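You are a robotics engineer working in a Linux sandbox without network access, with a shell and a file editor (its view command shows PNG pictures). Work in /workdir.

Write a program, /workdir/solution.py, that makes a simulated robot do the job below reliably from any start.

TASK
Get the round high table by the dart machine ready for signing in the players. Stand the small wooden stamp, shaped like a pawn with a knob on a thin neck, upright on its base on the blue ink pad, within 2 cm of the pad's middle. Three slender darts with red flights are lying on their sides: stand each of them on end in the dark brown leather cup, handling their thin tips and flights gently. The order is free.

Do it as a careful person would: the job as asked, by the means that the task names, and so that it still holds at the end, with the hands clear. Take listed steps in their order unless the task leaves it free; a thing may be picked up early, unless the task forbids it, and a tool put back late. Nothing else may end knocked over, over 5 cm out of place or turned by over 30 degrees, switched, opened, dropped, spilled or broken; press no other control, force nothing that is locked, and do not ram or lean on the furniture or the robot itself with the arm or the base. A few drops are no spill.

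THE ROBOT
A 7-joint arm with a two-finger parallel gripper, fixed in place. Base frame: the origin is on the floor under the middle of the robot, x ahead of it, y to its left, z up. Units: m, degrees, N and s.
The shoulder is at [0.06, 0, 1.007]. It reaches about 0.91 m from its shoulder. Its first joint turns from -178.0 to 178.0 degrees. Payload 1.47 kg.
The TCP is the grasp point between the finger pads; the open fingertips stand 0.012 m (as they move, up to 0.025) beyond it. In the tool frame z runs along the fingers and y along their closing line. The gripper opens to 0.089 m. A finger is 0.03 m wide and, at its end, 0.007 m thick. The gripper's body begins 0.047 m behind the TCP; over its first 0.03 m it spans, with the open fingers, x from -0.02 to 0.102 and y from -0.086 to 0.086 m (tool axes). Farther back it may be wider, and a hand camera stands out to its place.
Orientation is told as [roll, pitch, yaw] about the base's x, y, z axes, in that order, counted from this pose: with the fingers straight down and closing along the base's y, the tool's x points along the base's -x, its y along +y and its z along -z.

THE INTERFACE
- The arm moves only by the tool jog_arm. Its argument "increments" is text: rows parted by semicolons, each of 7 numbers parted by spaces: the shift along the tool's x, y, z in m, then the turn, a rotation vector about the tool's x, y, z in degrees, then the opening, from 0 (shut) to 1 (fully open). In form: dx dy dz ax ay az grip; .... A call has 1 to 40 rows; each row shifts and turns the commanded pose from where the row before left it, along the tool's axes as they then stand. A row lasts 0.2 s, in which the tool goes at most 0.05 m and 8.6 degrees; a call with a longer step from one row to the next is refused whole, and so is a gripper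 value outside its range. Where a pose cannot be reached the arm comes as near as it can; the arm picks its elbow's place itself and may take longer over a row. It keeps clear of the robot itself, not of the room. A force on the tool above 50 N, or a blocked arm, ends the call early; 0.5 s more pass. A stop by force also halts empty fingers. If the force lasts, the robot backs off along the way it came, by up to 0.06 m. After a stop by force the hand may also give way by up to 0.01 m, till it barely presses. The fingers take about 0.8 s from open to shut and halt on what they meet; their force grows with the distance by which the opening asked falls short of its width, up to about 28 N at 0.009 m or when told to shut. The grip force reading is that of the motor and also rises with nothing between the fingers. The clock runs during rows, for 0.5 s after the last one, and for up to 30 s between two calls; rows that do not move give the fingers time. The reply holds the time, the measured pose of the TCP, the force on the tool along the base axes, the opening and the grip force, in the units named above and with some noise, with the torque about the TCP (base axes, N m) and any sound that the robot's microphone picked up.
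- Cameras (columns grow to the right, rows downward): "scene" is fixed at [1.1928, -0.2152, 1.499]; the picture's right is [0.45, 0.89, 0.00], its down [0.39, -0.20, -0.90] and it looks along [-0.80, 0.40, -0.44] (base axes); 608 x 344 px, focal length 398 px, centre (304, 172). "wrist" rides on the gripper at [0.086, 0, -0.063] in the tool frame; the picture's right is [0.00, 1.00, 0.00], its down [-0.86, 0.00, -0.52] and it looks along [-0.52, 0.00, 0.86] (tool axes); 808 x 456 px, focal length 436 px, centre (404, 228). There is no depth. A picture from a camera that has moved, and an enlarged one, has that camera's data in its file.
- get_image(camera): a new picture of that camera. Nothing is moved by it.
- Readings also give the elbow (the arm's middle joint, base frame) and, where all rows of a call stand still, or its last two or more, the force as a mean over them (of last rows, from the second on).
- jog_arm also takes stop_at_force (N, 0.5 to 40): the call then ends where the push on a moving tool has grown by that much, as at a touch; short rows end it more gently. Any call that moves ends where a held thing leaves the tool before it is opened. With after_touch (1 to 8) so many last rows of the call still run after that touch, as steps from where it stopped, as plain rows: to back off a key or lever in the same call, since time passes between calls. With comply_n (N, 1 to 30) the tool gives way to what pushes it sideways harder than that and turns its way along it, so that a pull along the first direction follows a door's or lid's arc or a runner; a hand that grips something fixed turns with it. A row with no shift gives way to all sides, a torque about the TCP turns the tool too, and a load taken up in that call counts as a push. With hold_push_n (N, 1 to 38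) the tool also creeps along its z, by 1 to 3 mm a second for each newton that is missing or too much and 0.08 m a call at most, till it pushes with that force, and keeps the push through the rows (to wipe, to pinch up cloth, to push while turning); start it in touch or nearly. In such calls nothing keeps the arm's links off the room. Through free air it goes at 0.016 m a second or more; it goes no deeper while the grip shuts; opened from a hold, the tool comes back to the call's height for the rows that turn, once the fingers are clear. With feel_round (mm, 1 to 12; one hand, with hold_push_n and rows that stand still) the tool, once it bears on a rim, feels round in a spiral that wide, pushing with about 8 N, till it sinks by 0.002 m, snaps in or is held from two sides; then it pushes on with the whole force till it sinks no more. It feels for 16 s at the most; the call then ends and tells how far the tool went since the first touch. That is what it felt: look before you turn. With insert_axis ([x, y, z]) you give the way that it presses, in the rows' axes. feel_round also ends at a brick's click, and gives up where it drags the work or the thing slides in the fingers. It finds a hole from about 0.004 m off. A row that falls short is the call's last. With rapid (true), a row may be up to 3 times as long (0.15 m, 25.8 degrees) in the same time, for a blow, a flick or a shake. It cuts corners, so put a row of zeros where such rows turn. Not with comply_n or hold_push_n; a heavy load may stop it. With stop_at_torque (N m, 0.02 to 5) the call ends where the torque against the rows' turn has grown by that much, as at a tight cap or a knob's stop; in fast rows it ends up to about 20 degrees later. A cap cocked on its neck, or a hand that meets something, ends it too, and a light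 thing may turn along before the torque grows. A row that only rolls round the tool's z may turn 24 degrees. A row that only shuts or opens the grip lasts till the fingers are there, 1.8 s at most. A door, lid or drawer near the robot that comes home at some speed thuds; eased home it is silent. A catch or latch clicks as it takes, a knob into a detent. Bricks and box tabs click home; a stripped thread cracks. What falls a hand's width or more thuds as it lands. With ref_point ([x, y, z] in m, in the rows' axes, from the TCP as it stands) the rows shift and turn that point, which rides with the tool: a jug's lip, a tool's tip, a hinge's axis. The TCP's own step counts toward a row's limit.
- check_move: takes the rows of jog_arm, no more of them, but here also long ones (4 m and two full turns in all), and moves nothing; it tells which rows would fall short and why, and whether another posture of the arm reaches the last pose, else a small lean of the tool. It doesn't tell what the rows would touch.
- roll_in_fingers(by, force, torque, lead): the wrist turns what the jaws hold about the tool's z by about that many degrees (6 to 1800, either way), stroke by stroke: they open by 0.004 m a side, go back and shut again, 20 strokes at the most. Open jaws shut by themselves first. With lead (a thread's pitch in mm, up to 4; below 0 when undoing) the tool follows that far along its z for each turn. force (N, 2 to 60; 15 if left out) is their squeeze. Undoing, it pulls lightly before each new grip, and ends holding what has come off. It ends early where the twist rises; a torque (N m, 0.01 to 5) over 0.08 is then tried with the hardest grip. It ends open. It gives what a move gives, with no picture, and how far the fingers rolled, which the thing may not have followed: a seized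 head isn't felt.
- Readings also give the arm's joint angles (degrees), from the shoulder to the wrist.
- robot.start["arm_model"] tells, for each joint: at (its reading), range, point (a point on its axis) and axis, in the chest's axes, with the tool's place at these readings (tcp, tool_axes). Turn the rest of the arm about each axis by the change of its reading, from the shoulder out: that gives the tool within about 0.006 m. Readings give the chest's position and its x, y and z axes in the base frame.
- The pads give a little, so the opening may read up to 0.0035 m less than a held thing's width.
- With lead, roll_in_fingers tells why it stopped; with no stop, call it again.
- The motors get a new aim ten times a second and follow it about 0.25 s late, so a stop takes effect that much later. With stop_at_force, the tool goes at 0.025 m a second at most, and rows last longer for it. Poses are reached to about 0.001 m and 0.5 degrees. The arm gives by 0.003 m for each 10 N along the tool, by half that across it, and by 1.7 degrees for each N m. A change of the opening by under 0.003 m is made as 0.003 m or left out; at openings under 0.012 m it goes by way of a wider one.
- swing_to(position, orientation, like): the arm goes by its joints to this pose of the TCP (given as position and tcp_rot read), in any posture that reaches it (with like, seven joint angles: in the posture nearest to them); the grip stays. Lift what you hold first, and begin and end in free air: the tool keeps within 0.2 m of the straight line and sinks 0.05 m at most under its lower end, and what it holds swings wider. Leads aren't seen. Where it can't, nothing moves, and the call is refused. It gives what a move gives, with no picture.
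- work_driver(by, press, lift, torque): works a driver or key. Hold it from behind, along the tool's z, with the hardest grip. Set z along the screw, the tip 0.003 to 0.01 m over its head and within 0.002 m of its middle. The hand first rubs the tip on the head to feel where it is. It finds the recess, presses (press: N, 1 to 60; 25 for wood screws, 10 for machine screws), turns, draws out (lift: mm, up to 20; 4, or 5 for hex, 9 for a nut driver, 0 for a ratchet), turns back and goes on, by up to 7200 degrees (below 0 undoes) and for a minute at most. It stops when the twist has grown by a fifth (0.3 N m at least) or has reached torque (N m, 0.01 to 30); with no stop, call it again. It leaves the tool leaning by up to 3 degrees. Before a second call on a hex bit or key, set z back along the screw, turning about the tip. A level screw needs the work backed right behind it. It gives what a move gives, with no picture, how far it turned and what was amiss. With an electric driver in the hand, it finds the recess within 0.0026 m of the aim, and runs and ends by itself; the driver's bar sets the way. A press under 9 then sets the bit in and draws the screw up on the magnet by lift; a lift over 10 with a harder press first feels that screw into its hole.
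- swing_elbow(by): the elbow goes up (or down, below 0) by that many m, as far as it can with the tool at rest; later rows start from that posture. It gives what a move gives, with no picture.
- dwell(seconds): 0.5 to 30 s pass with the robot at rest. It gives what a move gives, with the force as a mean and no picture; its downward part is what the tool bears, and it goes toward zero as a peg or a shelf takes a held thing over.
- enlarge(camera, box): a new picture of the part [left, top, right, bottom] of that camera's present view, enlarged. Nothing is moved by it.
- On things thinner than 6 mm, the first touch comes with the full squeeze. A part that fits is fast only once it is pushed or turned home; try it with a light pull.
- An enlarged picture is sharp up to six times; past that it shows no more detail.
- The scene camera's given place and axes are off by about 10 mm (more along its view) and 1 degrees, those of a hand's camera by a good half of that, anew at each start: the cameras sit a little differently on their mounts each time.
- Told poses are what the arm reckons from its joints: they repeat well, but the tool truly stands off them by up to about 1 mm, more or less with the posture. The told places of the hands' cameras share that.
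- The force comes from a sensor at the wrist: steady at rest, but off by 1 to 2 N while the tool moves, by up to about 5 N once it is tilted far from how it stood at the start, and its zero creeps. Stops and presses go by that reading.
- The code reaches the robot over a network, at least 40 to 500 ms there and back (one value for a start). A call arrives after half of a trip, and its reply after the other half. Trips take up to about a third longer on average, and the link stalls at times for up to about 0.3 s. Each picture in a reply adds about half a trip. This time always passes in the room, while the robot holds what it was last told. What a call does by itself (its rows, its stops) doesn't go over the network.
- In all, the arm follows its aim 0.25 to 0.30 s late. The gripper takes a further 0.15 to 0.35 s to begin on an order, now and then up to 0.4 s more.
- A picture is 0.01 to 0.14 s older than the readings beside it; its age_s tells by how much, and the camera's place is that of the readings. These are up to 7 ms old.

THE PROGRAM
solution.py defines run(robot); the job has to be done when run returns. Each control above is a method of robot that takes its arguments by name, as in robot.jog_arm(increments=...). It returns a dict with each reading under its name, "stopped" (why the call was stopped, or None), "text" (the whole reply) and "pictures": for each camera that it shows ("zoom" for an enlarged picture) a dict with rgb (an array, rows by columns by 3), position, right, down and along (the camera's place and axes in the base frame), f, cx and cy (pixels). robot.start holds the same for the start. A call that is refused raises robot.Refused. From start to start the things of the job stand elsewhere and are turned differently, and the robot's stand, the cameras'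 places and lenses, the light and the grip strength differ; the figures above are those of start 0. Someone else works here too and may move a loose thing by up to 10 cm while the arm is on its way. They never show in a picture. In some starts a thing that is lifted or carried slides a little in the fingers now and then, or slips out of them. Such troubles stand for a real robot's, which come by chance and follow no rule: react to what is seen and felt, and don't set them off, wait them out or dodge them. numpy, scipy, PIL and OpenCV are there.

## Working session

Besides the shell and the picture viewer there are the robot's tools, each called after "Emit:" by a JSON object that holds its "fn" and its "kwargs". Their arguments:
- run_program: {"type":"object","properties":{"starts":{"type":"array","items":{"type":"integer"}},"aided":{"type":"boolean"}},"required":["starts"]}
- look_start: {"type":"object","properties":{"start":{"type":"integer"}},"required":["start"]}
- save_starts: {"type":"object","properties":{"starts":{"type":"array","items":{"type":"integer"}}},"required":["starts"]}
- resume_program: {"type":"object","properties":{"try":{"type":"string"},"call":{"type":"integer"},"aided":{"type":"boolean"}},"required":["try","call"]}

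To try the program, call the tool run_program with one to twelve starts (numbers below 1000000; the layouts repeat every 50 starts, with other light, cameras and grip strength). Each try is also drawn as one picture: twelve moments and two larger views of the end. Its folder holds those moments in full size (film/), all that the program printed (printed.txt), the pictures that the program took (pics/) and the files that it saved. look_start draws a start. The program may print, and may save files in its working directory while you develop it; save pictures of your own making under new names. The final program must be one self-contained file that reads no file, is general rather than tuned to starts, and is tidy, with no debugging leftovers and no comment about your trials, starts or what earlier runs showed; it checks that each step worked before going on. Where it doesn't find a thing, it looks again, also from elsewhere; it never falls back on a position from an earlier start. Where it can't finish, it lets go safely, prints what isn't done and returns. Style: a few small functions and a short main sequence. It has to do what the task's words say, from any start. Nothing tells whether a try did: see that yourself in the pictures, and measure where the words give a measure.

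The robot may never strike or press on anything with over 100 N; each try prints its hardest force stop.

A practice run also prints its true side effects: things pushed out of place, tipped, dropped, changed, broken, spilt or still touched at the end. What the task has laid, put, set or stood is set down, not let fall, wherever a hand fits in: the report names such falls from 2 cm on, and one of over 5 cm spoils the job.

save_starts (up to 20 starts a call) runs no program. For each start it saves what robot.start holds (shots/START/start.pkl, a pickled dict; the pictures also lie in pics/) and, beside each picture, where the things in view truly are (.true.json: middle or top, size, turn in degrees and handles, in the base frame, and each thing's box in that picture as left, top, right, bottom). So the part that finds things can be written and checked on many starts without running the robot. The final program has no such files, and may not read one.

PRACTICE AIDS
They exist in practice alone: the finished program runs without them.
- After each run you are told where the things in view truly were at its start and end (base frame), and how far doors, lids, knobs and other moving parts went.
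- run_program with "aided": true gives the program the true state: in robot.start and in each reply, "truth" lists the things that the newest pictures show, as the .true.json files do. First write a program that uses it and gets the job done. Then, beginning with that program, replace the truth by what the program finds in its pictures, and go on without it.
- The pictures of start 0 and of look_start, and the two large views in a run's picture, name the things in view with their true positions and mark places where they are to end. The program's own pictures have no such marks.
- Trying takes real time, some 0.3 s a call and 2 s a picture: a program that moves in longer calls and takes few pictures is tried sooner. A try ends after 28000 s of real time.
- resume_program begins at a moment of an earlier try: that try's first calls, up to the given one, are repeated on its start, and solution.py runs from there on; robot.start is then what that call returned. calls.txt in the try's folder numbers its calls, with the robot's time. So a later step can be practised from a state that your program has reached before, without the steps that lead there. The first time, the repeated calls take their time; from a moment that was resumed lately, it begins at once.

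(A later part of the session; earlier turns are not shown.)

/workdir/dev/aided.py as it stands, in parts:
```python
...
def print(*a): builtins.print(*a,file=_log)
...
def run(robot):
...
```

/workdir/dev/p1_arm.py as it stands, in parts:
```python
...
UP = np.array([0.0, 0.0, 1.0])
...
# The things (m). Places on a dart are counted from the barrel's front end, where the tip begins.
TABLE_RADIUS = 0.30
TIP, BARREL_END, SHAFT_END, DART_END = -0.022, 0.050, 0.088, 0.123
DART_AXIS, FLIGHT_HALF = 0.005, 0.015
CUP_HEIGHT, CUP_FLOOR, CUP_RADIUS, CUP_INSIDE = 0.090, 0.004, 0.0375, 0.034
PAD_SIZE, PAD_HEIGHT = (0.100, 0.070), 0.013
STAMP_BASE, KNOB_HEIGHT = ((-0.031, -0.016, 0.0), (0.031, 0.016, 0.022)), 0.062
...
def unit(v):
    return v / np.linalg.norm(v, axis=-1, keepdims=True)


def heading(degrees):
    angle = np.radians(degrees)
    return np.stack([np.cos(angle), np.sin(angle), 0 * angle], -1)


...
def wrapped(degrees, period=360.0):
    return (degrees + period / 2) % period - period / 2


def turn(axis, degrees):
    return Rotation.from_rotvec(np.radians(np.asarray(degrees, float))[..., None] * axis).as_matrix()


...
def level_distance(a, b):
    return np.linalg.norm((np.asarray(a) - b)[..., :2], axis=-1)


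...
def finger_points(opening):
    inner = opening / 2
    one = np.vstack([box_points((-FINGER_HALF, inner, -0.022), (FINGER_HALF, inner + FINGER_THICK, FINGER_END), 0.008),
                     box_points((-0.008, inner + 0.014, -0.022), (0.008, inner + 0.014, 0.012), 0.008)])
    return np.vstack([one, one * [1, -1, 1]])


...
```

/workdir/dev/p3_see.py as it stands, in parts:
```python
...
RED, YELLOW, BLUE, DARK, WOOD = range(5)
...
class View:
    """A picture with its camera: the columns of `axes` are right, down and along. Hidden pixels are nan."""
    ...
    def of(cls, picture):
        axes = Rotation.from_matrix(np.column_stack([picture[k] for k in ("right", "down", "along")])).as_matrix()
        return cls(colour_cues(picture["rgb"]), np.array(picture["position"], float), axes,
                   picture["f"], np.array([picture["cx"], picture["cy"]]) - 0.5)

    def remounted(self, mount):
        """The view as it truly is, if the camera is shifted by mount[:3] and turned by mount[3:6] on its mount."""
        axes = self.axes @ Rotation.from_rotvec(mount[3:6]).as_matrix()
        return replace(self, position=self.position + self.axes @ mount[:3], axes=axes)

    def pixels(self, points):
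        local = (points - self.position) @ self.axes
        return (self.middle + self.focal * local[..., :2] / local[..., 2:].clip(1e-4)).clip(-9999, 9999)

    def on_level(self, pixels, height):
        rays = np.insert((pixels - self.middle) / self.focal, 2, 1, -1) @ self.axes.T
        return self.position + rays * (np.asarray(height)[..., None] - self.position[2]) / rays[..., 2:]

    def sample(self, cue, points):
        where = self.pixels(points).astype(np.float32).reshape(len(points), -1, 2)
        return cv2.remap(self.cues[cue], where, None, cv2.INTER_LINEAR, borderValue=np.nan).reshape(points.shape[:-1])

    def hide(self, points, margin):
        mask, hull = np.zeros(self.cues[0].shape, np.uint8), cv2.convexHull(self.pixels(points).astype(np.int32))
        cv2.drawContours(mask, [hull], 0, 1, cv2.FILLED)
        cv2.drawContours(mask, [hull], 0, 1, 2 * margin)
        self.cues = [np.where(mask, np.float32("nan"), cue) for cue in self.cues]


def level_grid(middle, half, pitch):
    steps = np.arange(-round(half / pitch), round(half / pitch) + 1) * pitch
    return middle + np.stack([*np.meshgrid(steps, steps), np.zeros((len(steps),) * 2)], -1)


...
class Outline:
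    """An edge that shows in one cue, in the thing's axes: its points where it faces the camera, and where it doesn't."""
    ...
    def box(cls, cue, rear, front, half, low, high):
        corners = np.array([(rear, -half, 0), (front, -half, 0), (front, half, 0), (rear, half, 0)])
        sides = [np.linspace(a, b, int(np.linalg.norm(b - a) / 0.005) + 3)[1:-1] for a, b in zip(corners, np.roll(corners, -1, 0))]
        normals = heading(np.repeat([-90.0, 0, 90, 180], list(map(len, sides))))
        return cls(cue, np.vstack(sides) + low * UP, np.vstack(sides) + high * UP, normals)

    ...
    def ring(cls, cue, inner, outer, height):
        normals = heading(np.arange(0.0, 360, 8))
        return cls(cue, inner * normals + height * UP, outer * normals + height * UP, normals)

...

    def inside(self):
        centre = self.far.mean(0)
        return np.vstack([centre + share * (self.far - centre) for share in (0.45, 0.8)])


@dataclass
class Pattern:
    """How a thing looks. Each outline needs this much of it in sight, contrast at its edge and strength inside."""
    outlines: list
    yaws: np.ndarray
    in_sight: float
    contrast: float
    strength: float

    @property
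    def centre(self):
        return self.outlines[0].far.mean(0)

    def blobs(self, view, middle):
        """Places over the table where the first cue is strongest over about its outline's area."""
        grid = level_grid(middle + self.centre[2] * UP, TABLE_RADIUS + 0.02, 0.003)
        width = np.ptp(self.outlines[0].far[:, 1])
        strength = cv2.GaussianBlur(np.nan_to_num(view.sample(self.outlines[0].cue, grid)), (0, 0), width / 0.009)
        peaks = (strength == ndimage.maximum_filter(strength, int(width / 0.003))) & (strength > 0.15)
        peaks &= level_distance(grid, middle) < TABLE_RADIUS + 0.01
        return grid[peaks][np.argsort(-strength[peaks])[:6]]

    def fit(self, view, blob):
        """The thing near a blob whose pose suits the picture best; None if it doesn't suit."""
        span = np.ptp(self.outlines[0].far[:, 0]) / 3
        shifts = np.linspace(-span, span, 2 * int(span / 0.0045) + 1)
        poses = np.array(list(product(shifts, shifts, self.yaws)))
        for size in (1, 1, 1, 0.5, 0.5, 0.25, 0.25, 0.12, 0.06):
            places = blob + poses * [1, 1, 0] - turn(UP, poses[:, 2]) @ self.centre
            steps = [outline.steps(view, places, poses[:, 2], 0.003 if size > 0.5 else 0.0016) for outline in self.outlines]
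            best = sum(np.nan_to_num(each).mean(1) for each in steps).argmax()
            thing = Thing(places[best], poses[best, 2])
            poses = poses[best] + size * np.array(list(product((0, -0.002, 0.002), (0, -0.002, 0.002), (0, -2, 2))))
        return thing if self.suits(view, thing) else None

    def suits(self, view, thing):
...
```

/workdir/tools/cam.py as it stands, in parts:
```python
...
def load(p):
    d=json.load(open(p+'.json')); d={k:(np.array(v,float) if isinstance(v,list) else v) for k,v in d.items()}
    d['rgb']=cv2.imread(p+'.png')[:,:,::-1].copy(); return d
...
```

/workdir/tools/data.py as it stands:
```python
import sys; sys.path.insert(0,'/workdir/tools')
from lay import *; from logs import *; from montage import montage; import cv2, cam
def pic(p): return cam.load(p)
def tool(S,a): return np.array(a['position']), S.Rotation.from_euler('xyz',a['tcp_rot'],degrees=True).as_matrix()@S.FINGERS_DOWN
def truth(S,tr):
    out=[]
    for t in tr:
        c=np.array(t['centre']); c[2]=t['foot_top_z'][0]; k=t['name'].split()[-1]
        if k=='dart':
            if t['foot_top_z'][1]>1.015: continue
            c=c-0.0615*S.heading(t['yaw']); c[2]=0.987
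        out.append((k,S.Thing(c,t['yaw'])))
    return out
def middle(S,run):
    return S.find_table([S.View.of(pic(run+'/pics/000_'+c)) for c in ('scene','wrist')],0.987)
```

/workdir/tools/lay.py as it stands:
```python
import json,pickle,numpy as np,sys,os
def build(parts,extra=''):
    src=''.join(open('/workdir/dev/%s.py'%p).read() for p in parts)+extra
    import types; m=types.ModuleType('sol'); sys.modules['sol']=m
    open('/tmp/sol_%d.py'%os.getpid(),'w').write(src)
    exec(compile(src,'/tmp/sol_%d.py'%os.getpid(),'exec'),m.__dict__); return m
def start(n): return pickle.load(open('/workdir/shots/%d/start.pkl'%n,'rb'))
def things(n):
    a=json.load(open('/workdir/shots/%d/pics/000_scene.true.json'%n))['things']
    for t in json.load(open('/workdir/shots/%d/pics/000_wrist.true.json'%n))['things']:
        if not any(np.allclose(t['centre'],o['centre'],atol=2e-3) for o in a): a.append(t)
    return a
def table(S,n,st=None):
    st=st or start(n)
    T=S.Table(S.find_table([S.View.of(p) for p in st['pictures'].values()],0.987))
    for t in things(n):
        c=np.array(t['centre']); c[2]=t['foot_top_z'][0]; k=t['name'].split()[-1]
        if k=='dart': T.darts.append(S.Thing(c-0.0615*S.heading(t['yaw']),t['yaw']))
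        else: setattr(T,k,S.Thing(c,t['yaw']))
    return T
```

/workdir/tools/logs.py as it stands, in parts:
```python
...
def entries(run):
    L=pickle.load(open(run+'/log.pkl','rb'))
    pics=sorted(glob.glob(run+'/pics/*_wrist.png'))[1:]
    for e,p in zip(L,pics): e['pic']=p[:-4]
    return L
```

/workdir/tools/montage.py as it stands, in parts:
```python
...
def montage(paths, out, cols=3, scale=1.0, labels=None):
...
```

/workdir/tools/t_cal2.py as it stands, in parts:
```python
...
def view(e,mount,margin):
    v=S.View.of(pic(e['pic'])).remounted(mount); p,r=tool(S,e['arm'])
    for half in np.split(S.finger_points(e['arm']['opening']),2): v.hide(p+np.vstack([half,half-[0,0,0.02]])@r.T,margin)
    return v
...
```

View /tmp/m.png

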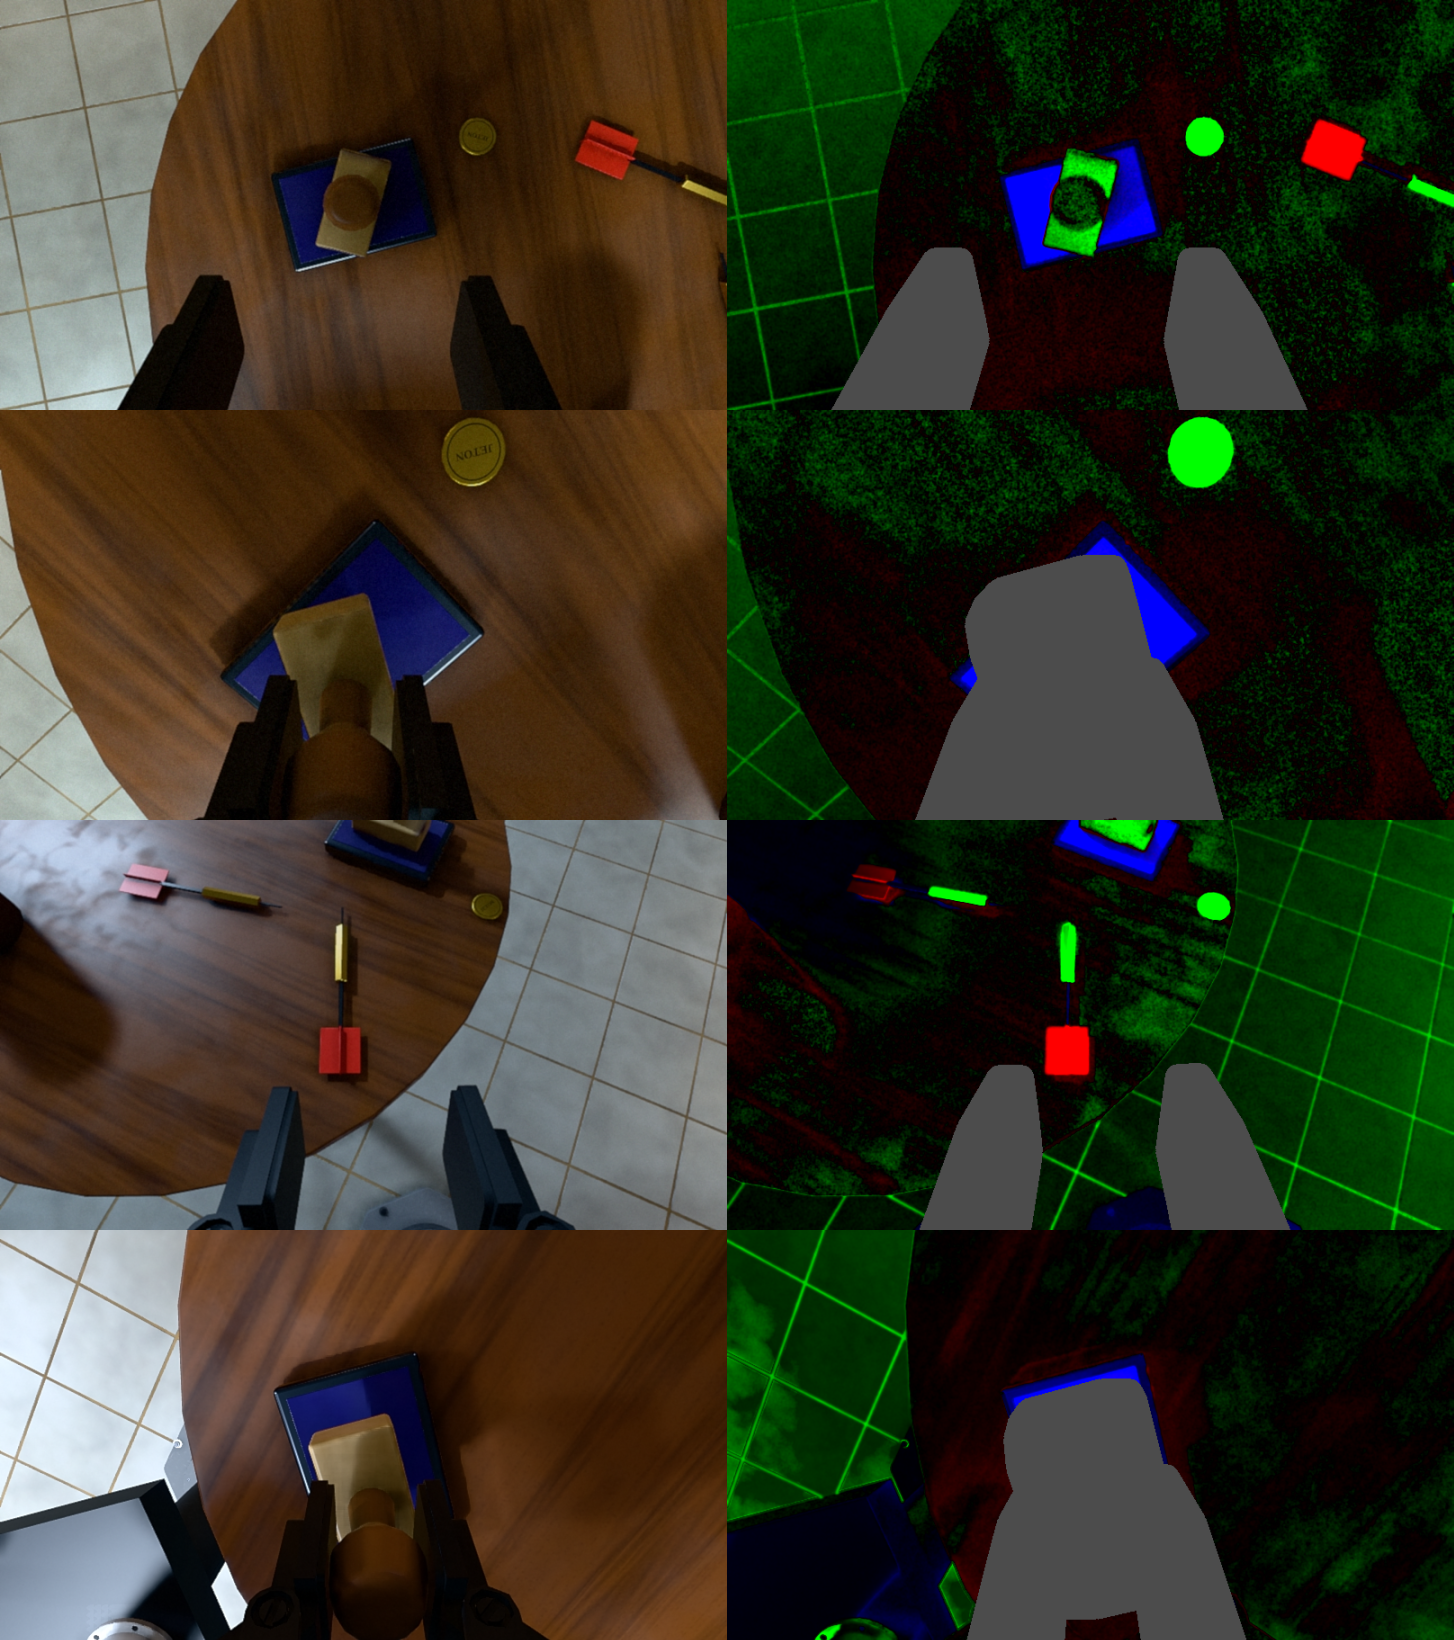

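```bash
cd /workdir && cp dev/p2_table.py dev/old_p2_table.py && cp dev/p5_job.py dev/old_p5b.py && cat > dev/p2_table.py <<'E'


# ---------------------------------------------------------------- what is where

# Upright cylinders that cover each thing: x and z of a point in the thing's axes, radius, height above that point.
POSTS = {
    "cup": [(0, 0, CUP_RADIUS, CUP_HEIGHT)],
    "pad": [(x, 0, 0.043, PAD_HEIGHT) for x in (-0.025, 0.025)],
    "stamp": [(x, 0.006, 0.022, 0.016) for x in (-0.016, 0.016)] + [(0, z, 0.016, 0.016) for z in (0.035, KNOB_HEIGHT)],
    "token": [(0, 0, 0.014, 0.003)],
    "dart": [(x, 0, 0.006, 0.010) for x in np.arange(-0.015, 0.09, 0.012)] + [(x, 0, 0.018, 0.010) for x in (0.098, 0.114)],
}


@dataclass(eq=False)
class Thing:
    """`place` is the middle of its foot, or under a lying dart's barrel front; a dart's `yaw` points to its flight."""
    kind: str
    place: np.ndarray
    yaw: float = 0.0
    tilt: float = 0.0  # about its length
    doubt: float = np.inf  # grows with the distance and slant from which it was seen

    @property
    def axes(self):
        return turn(UP, self.yaw) @ turn(heading(0), self.tilt)

    @property
    def knob(self):
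        return self.place + KNOB_HEIGHT * self.axes[:, 2]

    def at(self, along):
        return self.place + np.multiply.outer(along, heading(self.yaw))

    def matches(self, other):
        ends = [0, DART_END] if self.kind == "dart" else [0]
        return self.kind == other.kind and level_distance(self.at(ends), other.at(ends)).max() < 0.010


@dataclass
class Table:
    middle: np.ndarray
    things: list = field(default_factory=list)  # without the darts in the cup and what the hand holds
    in_cup: int = 0
    flights: np.ndarray = field(default_factory=lambda: np.zeros((0, 3)))  # seen above the cup, from its middle

    def one(self, kind):
        return next((thing for thing in self.things if thing.kind == kind), None)

    cup = property(lambda self: self.one("cup"))
    pad = property(lambda self: self.one("pad"))
    stamp = property(lambda self: self.one("stamp"))
    darts = property(lambda self: [thing for thing in self.things if thing.kind == "dart"])

    def note(self, new):
        """Takes in a sighting and returns the table's entry for it, which is a new one if the thing has moved."""
        for old in self.things:
            if old.matches(new):
                if new.doubt < 1.3 * old.doubt:
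                    vars(old).update(vars(new))
                return old
        self.things = [old for old in self.things if old.kind != new.kind or old.kind == "dart"] + [new]
        return new

    def posts(self, *without):
        """The table and the things on it as upright cylinders: x, y, radius, top."""
        posts = [(*self.middle[:2], TABLE_RADIUS + 0.015, self.middle[2])]
        for thing in (thing for thing in self.things if thing not in without):
            for along, up, radius, height in POSTS[thing.kind]:
                x, y, z = thing.place + thing.axes @ [along, 0, up]
                posts.append((x, y, radius, z + height))
            if thing.kind == "cup":
                spots = thing.place + np.unique((self.flights / 0.012).round(), axis=0) * 0.012
                posts += [(x, y, 0.010, thing.place[2] + DART_END + 0.004) for x, y, _ in spots]
        return posts

    def on_pad(self, point):
        return self.pad is not None and (np.abs((point - self.pad.place) @ self.pad.axes)[:2] < np.divide(PAD_SIZE, 2)).all()

    def all_found(self):
        return None not in (self.cup, self.pad, self.stamp) and len(self.darts) + self.in_cup >= DARTS

    def stamp_stands(self):
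        return (None not in (self.stamp, self.pad) and self.stamp.tilt == 0
                and level_distance(self.stamp.place, self.pad.place) < 0.012)
E
python3 - <<'E'
s=open('/workdir/dev/p1_arm.py').read()
s=s.replace("TABLE_RADIUS = 0.30\n","DARTS = 3\nTABLE_RADIUS, HIGH_TABLE = 0.30, 1.0  # its height is measured later\n")
open('/workdir/dev/p1_arm.py','w').write(s)
s=open('/workdir/dev/p3_see.py').read()
a=s.index('    def inside(self')
s=s[:a]+'''    def inside(self):
        centre = self.far.mean(0)
        return np.vstack([centre + share * (self.far - centre) for share in (0.3, 0.6, 0.8)])


@dataclass
class Pattern:
    """How a thing looks. Each outline needs this much of it in sight, contrast at its edge and strength inside."""
    kind: str
    outlines: list
    yaws: np.ndarray
    in_sight: float
    contrast: float
    strength: float

    @property
    def centre(self):
        return self.outlines[0].far.mean(0)

    def blobs(self, view, middle):
        """Places over the table where the first cue is strongest over about its outline's area."""
        grid = level_grid(middle + self.centre[2] * UP, TABLE_RADIUS + 0.02, 0.003)
        width = np.ptp(self.outlines[0].far[:, 1])
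        strength = cv2.GaussianBlur(np.nan_to_num(view.sample(self.outlines[0].cue, grid)), (0, 0), width / 0.009)
        peaks = (strength == ndimage.maximum_filter(strength, int(width / 0.003))) & (strength > 0.15)
        peaks &= (level_distance(grid, middle) < TABLE_RADIUS + 0.02 - width / 3) & (view.steepness(grid) > 0.55)
        return grid[peaks][np.argsort(-strength[peaks])[:6]]

    def fit(self, view, blob):
        """The pose near a blob that suits the picture best, and how well."""
        span = np.ptp(self.outlines[0].far[:, 0]) / 3
        shifts = np.linspace(-span, span, 2 * int(span / 0.0045) + 1)
        poses = np.array(list(product(shifts, shifts, self.yaws)))
        for size in (1, 1, 1, 0.5, 0.5, 0.25, 0.25, 0.12, 0.06):
            places = blob + poses * [1, 1, 0] - turn(UP, poses[:, 2]) @ self.centre
            steps = [outline.steps(view, places, poses[:, 2], 0.003 if size > 0.5 else 0.0016) for outline in self.outlines]
            scores = sum(np.nan_to_num(each).mean(1) for each in steps)
            thing = Thing(self.kind, places[scores.argmax()], poses[scores.argmax(), 2])
            poses = poses[scores.argmax()] + size * np.array(list(product((0, -0.002, 0.002), (0, -0.002, 0.002), (0, -2, 2))))
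        thing.doubt = np.linalg.norm(view.position - blob) / (view.steepness(blob) * self.share(view, thing) + 1e-3) ** 2
        return scores.max(), thing

    def edges(self, view, thing):
        return [outline.steps(view, thing.place[None], np.array([thing.yaw])) for outline in self.outlines]

    def share(self, view, thing):
        return min(np.isfinite(steps).mean() for steps in self.edges(view, thing))

    def suits(self, view, thing):
        if self.share(view, thing) < self.in_sight:
            return False
        inside = [view.sample(outline.cue, thing.place + outline.inside() @ thing.axes.T) for outline in self.outlines]
        return (min(map(np.nanmedian, self.edges(view, thing))) > self.contrast
                and all(each[np.isfinite(each)].sum() > self.strength * np.isfinite(each).sum() for each in inside))


FLIGHT = Outline.box(RED, SHAFT_END, DART_END, FLIGHT_HALF, DART_AXIS, DART_AXIS)
BARREL = Outline.box(YELLOW, 0, BARREL_END, 0.0045, DART_AXIS, DART_AXIS)
INK = Outline.box(BLUE, -0.045, 0.045, 0.030, PAD_HEIGHT, PAD_HEIGHT)
RIM = [Outline.ring(DARK, CUP_INSIDE, far_side, CUP_HEIGHT) for far_side in (CUP_RADIUS - 0.0005, CUP_INSIDE)]
PATTERNS = [
    Pattern("cup", RIM, np.zeros(1), 0.55, 0.10, 0.65),
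    Pattern("pad", [INK], np.arange(0.0, 180, 9), 0.5, 0.28, 0.15),
    Pattern("dart", [FLIGHT, BARREL], np.arange(0.0, 360, 4), 0.6, 0.15, 0.25),
    Pattern("stamp", [Outline.box(YELLOW, -0.031, 0.031, 0.016, 0, 0.022)], np.arange(0.0, 180, 10), 0.8, 0.2, 0.33),
    Pattern("token", [Outline.ring(YELLOW, 0.013, 0.013, 0.002)], np.zeros(1), 0.95, 0.4, 0.94),
]


def sightings(view, table, pattern):
    """What the view shows of one pattern, the best match first. A thing over the pad is sought on top of it."""
    found = []
    for blob in pattern.blobs(view, table.middle):
        score, thing = pattern.fit(view, blob)
        raised = view.on_level(view.pixels(thing.place + thing.axes @ pattern.centre), blob[2] + PAD_HEIGHT)
        if pattern.kind in ("stamp", "dart") and table.on_pad(raised):
            score, thing = pattern.fit(view, raised)
        if pattern.suits(view, thing):
            found.append((score, thing))
    return [thing for _, thing in sorted(found, key=lambda pair: -pair[0])][:None if pattern.kind == "dart" else 1]
'''
s=s.replace('''    def sample(self, cue, points):''','''    def steepness(self, points):
        return unit(self.position - points)[..., 2]

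    def sample(self, cue, points):''')
open('/workdir/dev/p3_see.py','w').write(s)
E
python3 - <<'E'
import re
s=open('/workdir/tools/data.py').read()
s=s.replace("S.Thing(c,t['yaw'])","S.Thing(k,c,t['yaw'])")
open('/workdir/tools/data.py','w').write(s)
s=open('/workdir/tools/lay.py').read()
s=s.replace("T.darts.append(S.Thing(c-0.0615*S.heading(t['yaw']),t['yaw']))","T.things.append(S.Thing(k,c-0.0615*S.heading(t['yaw']),t['yaw']))").replace("setattr(T,k,S.Thing(c,t['yaw']))","T.things.append(S.Thing(k,c,t['yaw']))")
open('/workdir/tools/lay.py','w').write(s)
E
cat > tools/t_fit.py <<'E'
import sys,time; sys.path.insert(0,'/workdir/tools')
from data import *
import glob,pickle
from multiprocessing import Pool
S=build(['p1_arm','p2_table','p3_see'])
M=pickle.load(open('/tmp/truemounts.pkl','rb'))
def one(run):
    rows=[]
    L=entries(run); mid=middle(S,run); mount,h=M[run]
    for n,e in enumerate(L):
        allt=truth(S,e['reading']['truth'])
        near=[x for o in L[max(0,n-3):n+3] for x in truth(S,o['reading']['truth'])]
        v=S.View.of(pic(e['pic'])).remounted(mount); p,r=tool(S,e['arm'])
        for half in np.split(S.finger_points(e['arm']['opening']),2): v.hide(p+np.vstack([half,half-[0,0,0.02]])@r.T,12)
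        T=S.Table(mid,[t for k,t in allt+near if k=='pad'][:1])
        for pat in S.PATTERNS:
            name=pat.kind
            if e['load'] is not None and name not in('cup','pad'): continue
            found=[]
            for th in S.sightings(v,T,pat):
                c=th.place+th.axes@pat.centre; found.append(c)
                ds=[(np.linalg.norm(c-t.place-t.axes@pat.centre),abs(S.wrapped(th.yaw-t.yaw,360 if k=='dart' else 180))) for k,t in allt+near if k==name]
                d,a=min(ds) if ds else (9,0)
                rows.append(dict(name=name,run=run[-7:],tag=e['tag']+str(n),d=d,a=a,pic=e['pic'],px=v.pixels(c),doubt=th.doubt))
            for k,t in allt:
                c=t.place+t.axes@pat.centre
                if k==name and not any(np.linalg.norm(c-f)<0.02 for f in found) and pat.share(v,t)>pat.in_sight and v.steepness(c)>0.6:
                    rows.append(dict(name=name,run=run[-7:],tag=e['tag']+str(n),d=-1,a=0,pic=e['pic'],px=v.pixels(c),doubt=0))
    return rows
cv2.setNumThreads(1)
with Pool(2) as P: rows=sum(P.map(one,sorted(M)),[])
crops=[];labs=[]
for name in [p.kind for p in S.PATTERNS]:
    R=[r for r in rows if r['name']==name]; d=np.array([r['d'] for r in R])
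    print(name,len(R),'missed',(d<0).sum(),'false',(d>0.012).sum(),np.percentile(1000*d[(d>=0)&(d<=.012)],[50,90,99]).round(1))
    for r in R:
        if r['d']<0 or r['d']>0.005:
            im=cv2.imread(r['pic']+'.png'); crops.append(cv2.getRectSubPix(im,(200,170),tuple(map(float,r['px'])))); labs.append('%s%s %s %d %.1f'%(r['run'][-2:],r['tag'][:1]+r['tag'][-2:],name[:1],max(-1,1000*r['d']),r['doubt']))
montage(crops[:64],'/tmp/m.png',8,1.0,labs)
E
export OMP_NUM_THREADS=1 OPENBLAS_NUM_THREADS=1; time python3 tools/t_fit.py
```

```text
cup 78 missed 2 false 1 [1.4 2.8 3.9]
pad 98 missed 0 false 0 [1.2 2.3 6.6]
dart 281 missed 6 false 0 [1.1 2.6 4. ]
stamp 69 missed 4 false 0 [1.7 3.9 6.7]
token 68 missed 0 false 2 [1.  2.  2.9]
real	0m36.341s
user	1m4.912s
sys	0m1.883s
```

View /tmp/m.png

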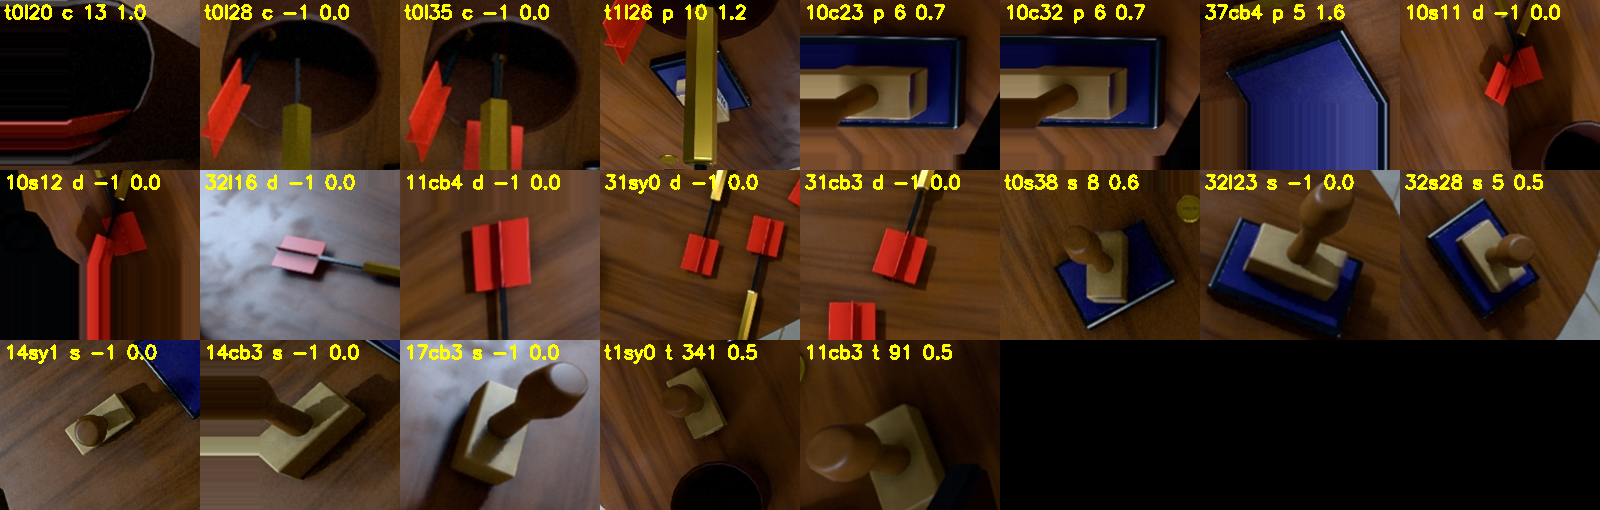

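```bash
cd /workdir && cat > tools/t_marg.py <<'E'
import sys,time; sys.path.insert(0,'/workdir/tools')
from data import *
import glob,pickle,warnings; warnings.simplefilter('ignore')
from multiprocessing import Pool
S=build(['p1_arm','p2_table','p3_see'])
M=pickle.load(open('/tmp/truemounts.pkl','rb'))
def one(run):
    rows=[]
    L=entries(run); mid=middle(S,run); mount,h=M[run]
    for n,e in enumerate(L):
        allt=truth(S,e['reading']['truth'])
        near=[x for o in L[max(0,n-3):n+3] for x in truth(S,o['reading']['truth'])]
        v=S.View.of(pic(e['pic'])).remounted(mount); p,r=tool(S,e['arm'])
        for half in np.split(S.finger_points(e['arm']['opening']),2): v.hide(p+np.vstack([half,half-[0,0,0.02]])@r.T,12)
        T=S.Table(mid,[t for k,t in allt+near if k=='pad'][:1])
        for pat in S.PATTERNS:
            name=pat.kind
            if e['load'] is not None and name not in('cup','pad'): continue
            def suits(v,th):
                if pat.share(v,th)<pat.in_sight: return False
                c=th.place+th.axes@pat.centre
                ds=[(np.linalg.norm(c-t.place-t.axes@pat.centre),abs(S.wrapped(th.yaw-t.yaw,360 if k=='dart' else 180))) for k,t in allt+near if k==name]
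                d,a=min(ds) if ds else (9,0)
                rows.append(dict(name=name,tag=run[-2:]+e['tag']+str(n),d=d,a=a if name not in('cup','token') else 0,st=pat.edges(v,th),ins=[v.sample(o.cue,th.place+o.inside()@th.axes.T) for o in pat.outlines],share=pat.share(v,th)))
            pat.suits=suits; S.sightings(v,T,pat)
    return rows
cv2.setNumThreads(1)
with Pool(2) as P: rows=sum(P.map(one,sorted(M)),[])
pickle.dump(rows,open('/tmp/rows.pkl','wb'))
E
cat > tools/t_stats.py <<'E'
import pickle,numpy as np,warnings,sys; warnings.simplefilter('ignore')
import matplotlib; matplotlib.use('Agg'); import matplotlib.pyplot as plt
rows=pickle.load(open('/tmp/rows.pkl','rb'))
f,ax=plt.subplots(3,5,figsize=(20,12))
for j,name in enumerate(('cup','pad','dart','stamp','token')):
    R=[r for r in rows if r['name']==name]
    for i,(lab,fn) in enumerate((('mean',np.nanmean),('median',np.nanmedian),('p25',lambda s:np.nanpercentile(s,25)))):
        x=[min(map(fn,r['st'])) for r in R]; y=[min(map(np.nanmean,r['ins'])) for r in R]
        c=['g' if r['d']<0.008 and r['a']<20 else 'r' if r['d']>0.025 else 'y' for r in R]
        ax[i,j].scatter(x,y,c=c,s=10); ax[i,j].set_title(name+' '+lab); ax[i,j].grid()
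plt.tight_layout(); plt.savefig('/tmp/m.png',dpi=85)
E
export OMP_NUM_THREADS=1 OPENBLAS_NUM_THREADS=1; python3 tools/t_marg.py; python3 tools/t_stats.py
```

```text
Traceback (most recent call last):
  File "/workdir/tools/t_stats.py", line 2, in <module>
    import matplotlib; matplotlib.use('Agg'); import matplotlib.pyplot as plt
    ^^^^^^^^^^^^^^^^^
ModuleNotFoundError: No module named 'matplotlib'
```

View /tmp/m.png

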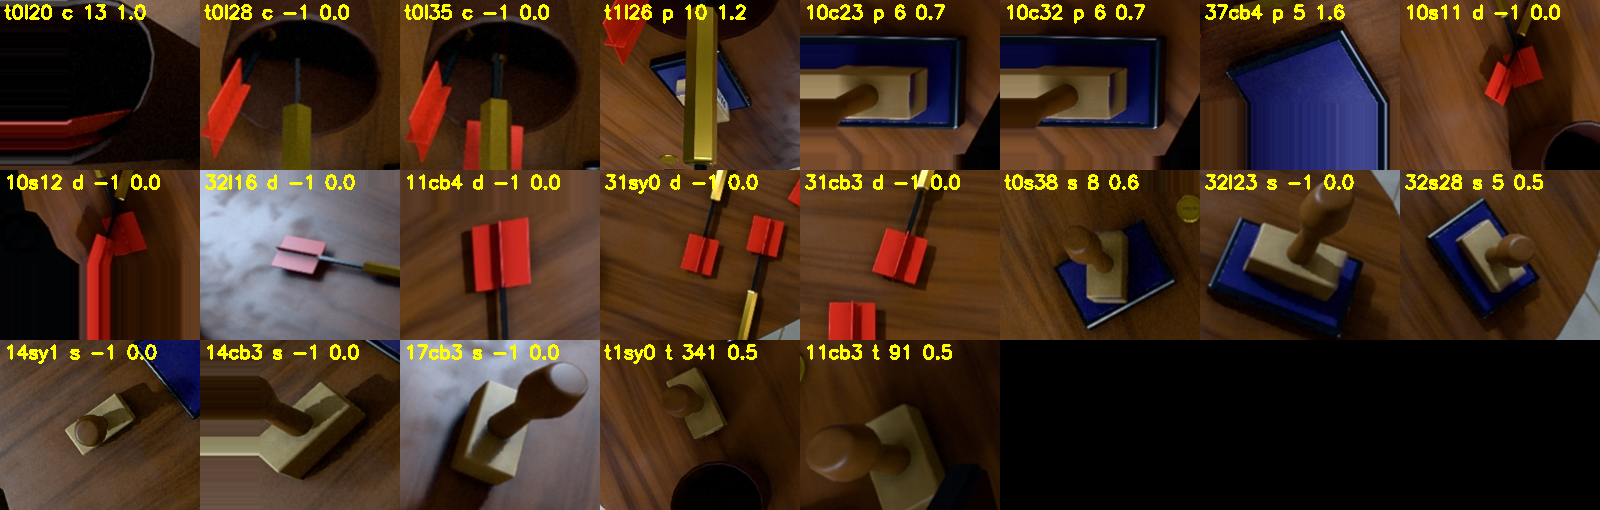

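```bash
cd /workdir && cat > tools/t_stats.py <<'E'
import pickle,numpy as np,warnings,sys,cv2; warnings.simplefilter('ignore')
sys.path.insert(0,'/workdir/tools'); from montage import montage
rows=pickle.load(open('/tmp/rows.pkl','rb'))
ims=[];labs=[]
for i,(lab,fn) in enumerate((('mean',np.nanmean),('median',np.nanmedian),('p65',lambda s:np.nanpercentile(s,65)))):
    for j,name in enumerate(('cup','pad','dart','stamp','token')):
        R=[r for r in rows if r['name']==name]; im=np.full((350,340,3),30,np.uint8)
        for k in range(11): cv2.line(im,(20+k*30,30),(20+k*30,330),(70,70,70) if k%5 else (130,130,130)); cv2.line(im,(20,330-k*30),(320,330-k*30),(70,70,70) if k%5 else (130,130,130))
        for r in R:
            x=min(map(fn,r['st'])); y=min(map(np.nanmean,r['ins']))
            if not np.isfinite(y): continue
            c=(0,255,0) if r['d']<0.008 and r['a']<20 else (0,0,255) if r['d']>0.025 else (0,255,255)
            cv2.circle(im,(int(20+300*x),int(330-300*y)),2,c,-1)
        ims.append(im); labs.append(name+' '+lab)
montage(ims,'/tmp/m.png',5,1.0,labs)
E
python3 tools/t_stats.py
```

```text
(no output)
```

View /tmp/m.png

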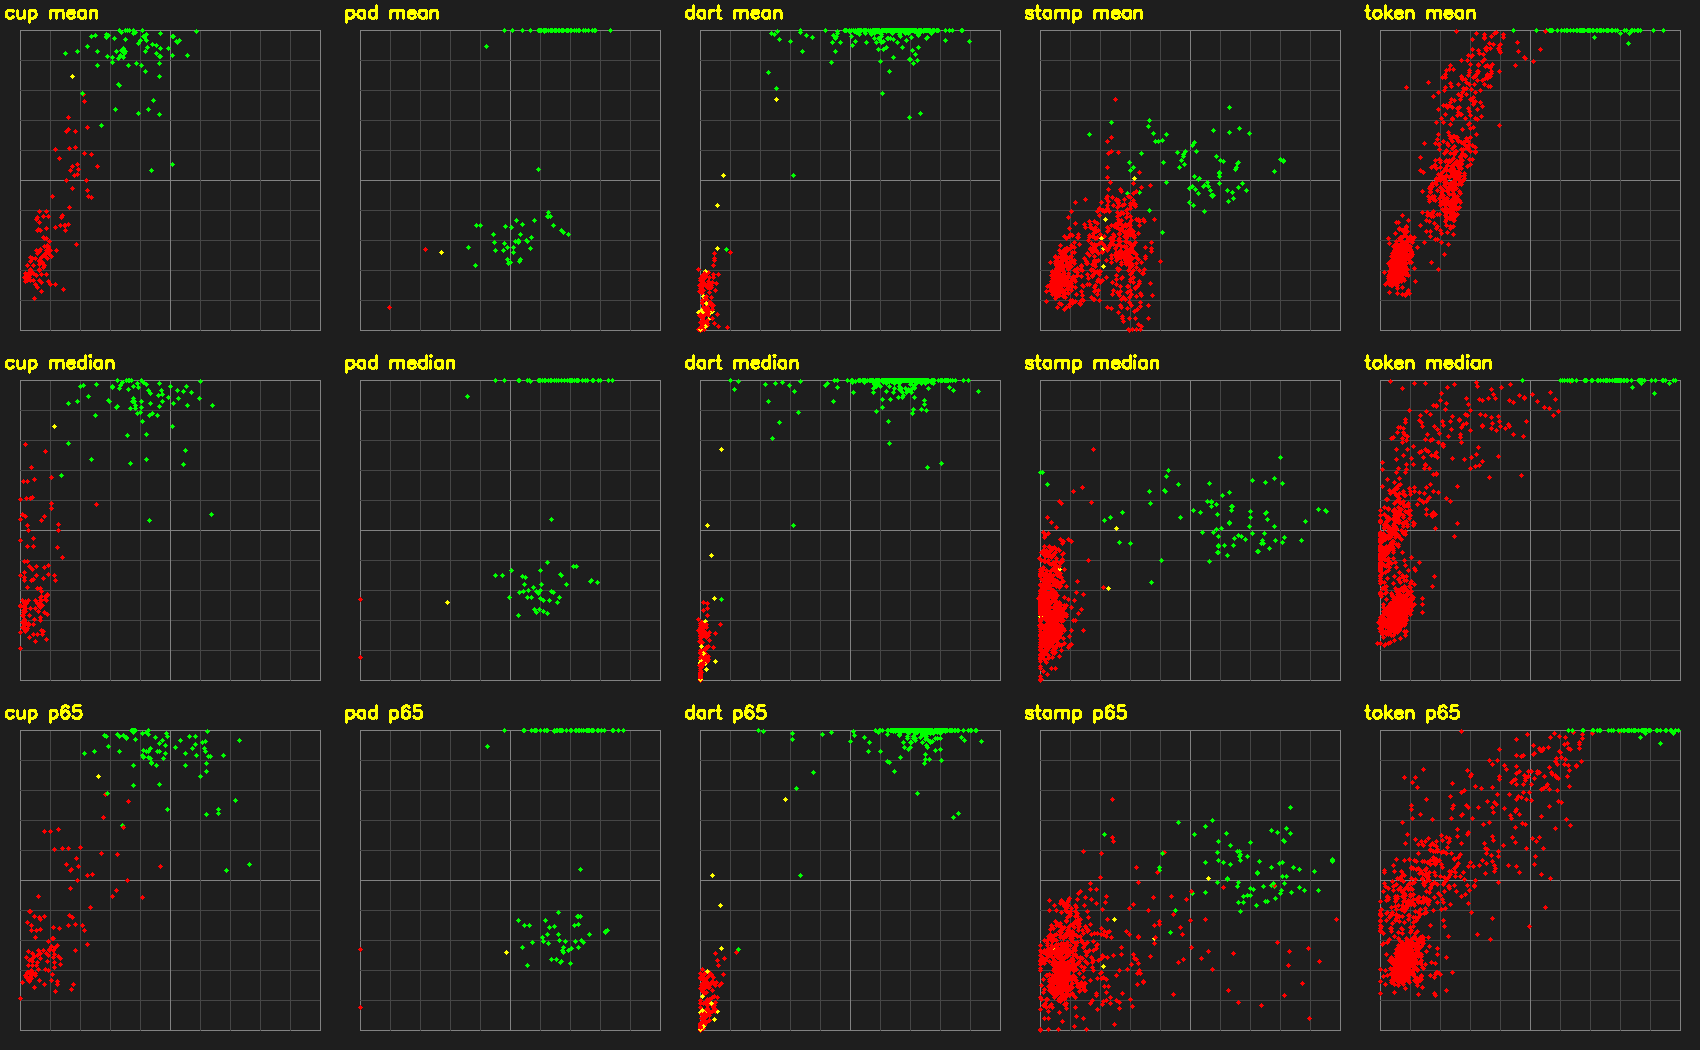

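```bash
cd /workdir && python3 - <<'E'
import pickle,numpy as np,warnings; warnings.simplefilter('ignore')
rows=pickle.load(open('/tmp/rows.pkl','rb'))
for name in ('stamp','cup','token','dart'):
    R=[r for r in rows if r['name']==name]
    for r in R: r['c']=min(np.nanmedian(s)*np.nanmean(i) for s,i in zip(r['st'],r['ins']))
    G=sorted([r for r in R if r['d']<0.008 and r['a']<20],key=lambda r:r['c']); B=sorted([r for r in R if r['d']>0.025],key=lambda r:-r['c'])
    print(name,'good',[(r['tag'],round(float(r['c']),2),round(r['share'],2)) for r in G[:12]])
    print(name,'bad',[(r['tag'],round(float(r['c']),2),int(1000*r['d']),round(r['share'],2)) for r in B[:8]])
E
```

```text
stamp good [('32look23', 0.0, np.float64(1.0)), ('32look23', 0.01, np.float64(1.0)), ('32look21', 0.02, np.float64(0.92)), ('t0survey22', 0.11, np.float64(1.0)), ('14survey1', 0.12, np.float64(1.0)), ('t0survey23', 0.12, np.float64(1.0)), ('t0survey18', 0.13, np.float64(1.0)), ('t0survey19', 0.14, np.float64(1.0)), ('32survey28', 0.15, np.float64(1.0)), ('14stamp6', 0.16, np.float64(1.0)), ('t8cup5', 0.22, np.float64(1.0)), ('17survey0', 0.22, np.float64(0.85))]
stamp bad [('t0survey1', 0.14, 276, np.float64(1.0)), ('10look27', 0.1, 192, np.float64(0.85)), ('10look26', 0.09, 190, np.float64(1.0)), ('t8survey1', 0.07, 136, np.float64(1.0)), ('t1look5', 0.07, 234, np.float64(0.82)), ('t0calib2', 0.06, 356, np.float64(1.0)), ('t8calib3', 0.05, 129, np.float64(0.8)), ('t0look14', 0.04, 348, np.float64(1.0))]
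cup good [('t0look29', 0.09, np.float64(0.6)), ('t0look12', 0.13, np.float64(0.76)), ('37cup5', 0.15, np.float64(1.0)), ('t6cup5', 0.18, np.float64(1.0)), ('t0look11', 0.18, np.float64(1.0)), ('t0survey22', 0.2, np.float64(0.71)), ('t0survey18', 0.21, np.float64(0.62)), ('t8cup5', 0.22, np.float64(1.0)), ('t1look19', 0.23, np.float64(1.0)), ('t0look28', 0.24, np.float64(0.8)), ('32cup13', 0.25, np.float64(0.82)), ('10look21', 0.27, np.float64(1.0))]
cup bad [('10look9', 0.15, 123, np.float64(0.6)), ('t2survey0', 0.07, 156, np.float64(0.69)), ('t6stamp6', 0.07, 96, np.float64(0.58)), ('t0survey38', 0.07, 159, np.float64(0.67)), ('11survey0', 0.06, 171, np.float64(0.58)), ('t6survey0', 0.06, 202, np.float64(0.56)), ('t0calib2', 0.06, 34, np.float64(0.62)), ('10look13', 0.06, 217, np.float64(0.56))]
token good [('11survey1', 0.48, np.float64(1.0)), ('26survey1', 0.6, np.float64(1.0)), ('t0look20', 0.61, np.float64(1.0)), ('32look9', 0.62, np.float64(1.0)), ('t0survey0', 0.62, np.float64(1.0)), ('26calib4', 0.63, np.float64(1.0)), ('11stamp6', 0.64, np.float64(1.0)), ('21survey1', 0.64, np.float64(1.0)), ('t0survey38', 0.65, np.float64(1.0)), ('31calib3', 0.68, np.float64(1.0)), ('t0look33', 0.69, np.float64(1.0)), ('t0calib3', 0.69, np.float64(1.0))]
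token bad [('11calib3', 0.63, 91, np.float64(1.0)), ('t8cup5', 0.55, 191, np.float64(1.0)), ('11survey1', 0.55, 99, np.float64(1.0)), ('t0survey22', 0.53, 84, np.float64(1.0)), ('t0survey38', 0.51, 84, np.float64(1.0)), ('t6survey0', 0.51, 296, np.float64(1.0)), ('t0survey18', 0.5, 84, np.float64(1.0)), ('32survey28', 0.49, 88, np.float64(1.0))]
dart good [('32look16', 0.02, np.float64(1.0)), ('31survey0', 0.1, np.float64(1.0)), ('11calib4', 0.11, np.float64(1.0)), ('31calib3', 0.13, np.float64(1.0)), ('32calib3', 0.16, np.float64(1.0)), ('t8survey1', 0.2, np.float64(1.0)), ('10look13', 0.21, np.float64(1.0)), ('10look27', 0.21, np.float64(0.77)), ('t0survey22', 0.23, np.float64(0.6)), ('t0survey19', 0.25, np.float64(0.9)), ('t0survey1', 0.27, np.float64(1.0)), ('32look24', 0.29, np.float64(1.0))]
dart bad [('10survey33', 0.01, 9000, np.float64(1.0)), ('t0cup37', 0.01, 220, np.float64(1.0)), ('10look5', 0.01, 123, np.float64(1.0)), ('10survey15', 0.01, 88, np.float64(1.0)), ('t0cup13', 0.01, 89, np.float64(1.0)), ('10cup23', 0.01, 122, np.float64(1.0)), ('t6calib3', 0.01, 80, np.float64(1.0)), ('21calib3', 0.0, 171, np.float64(1.0))]
```

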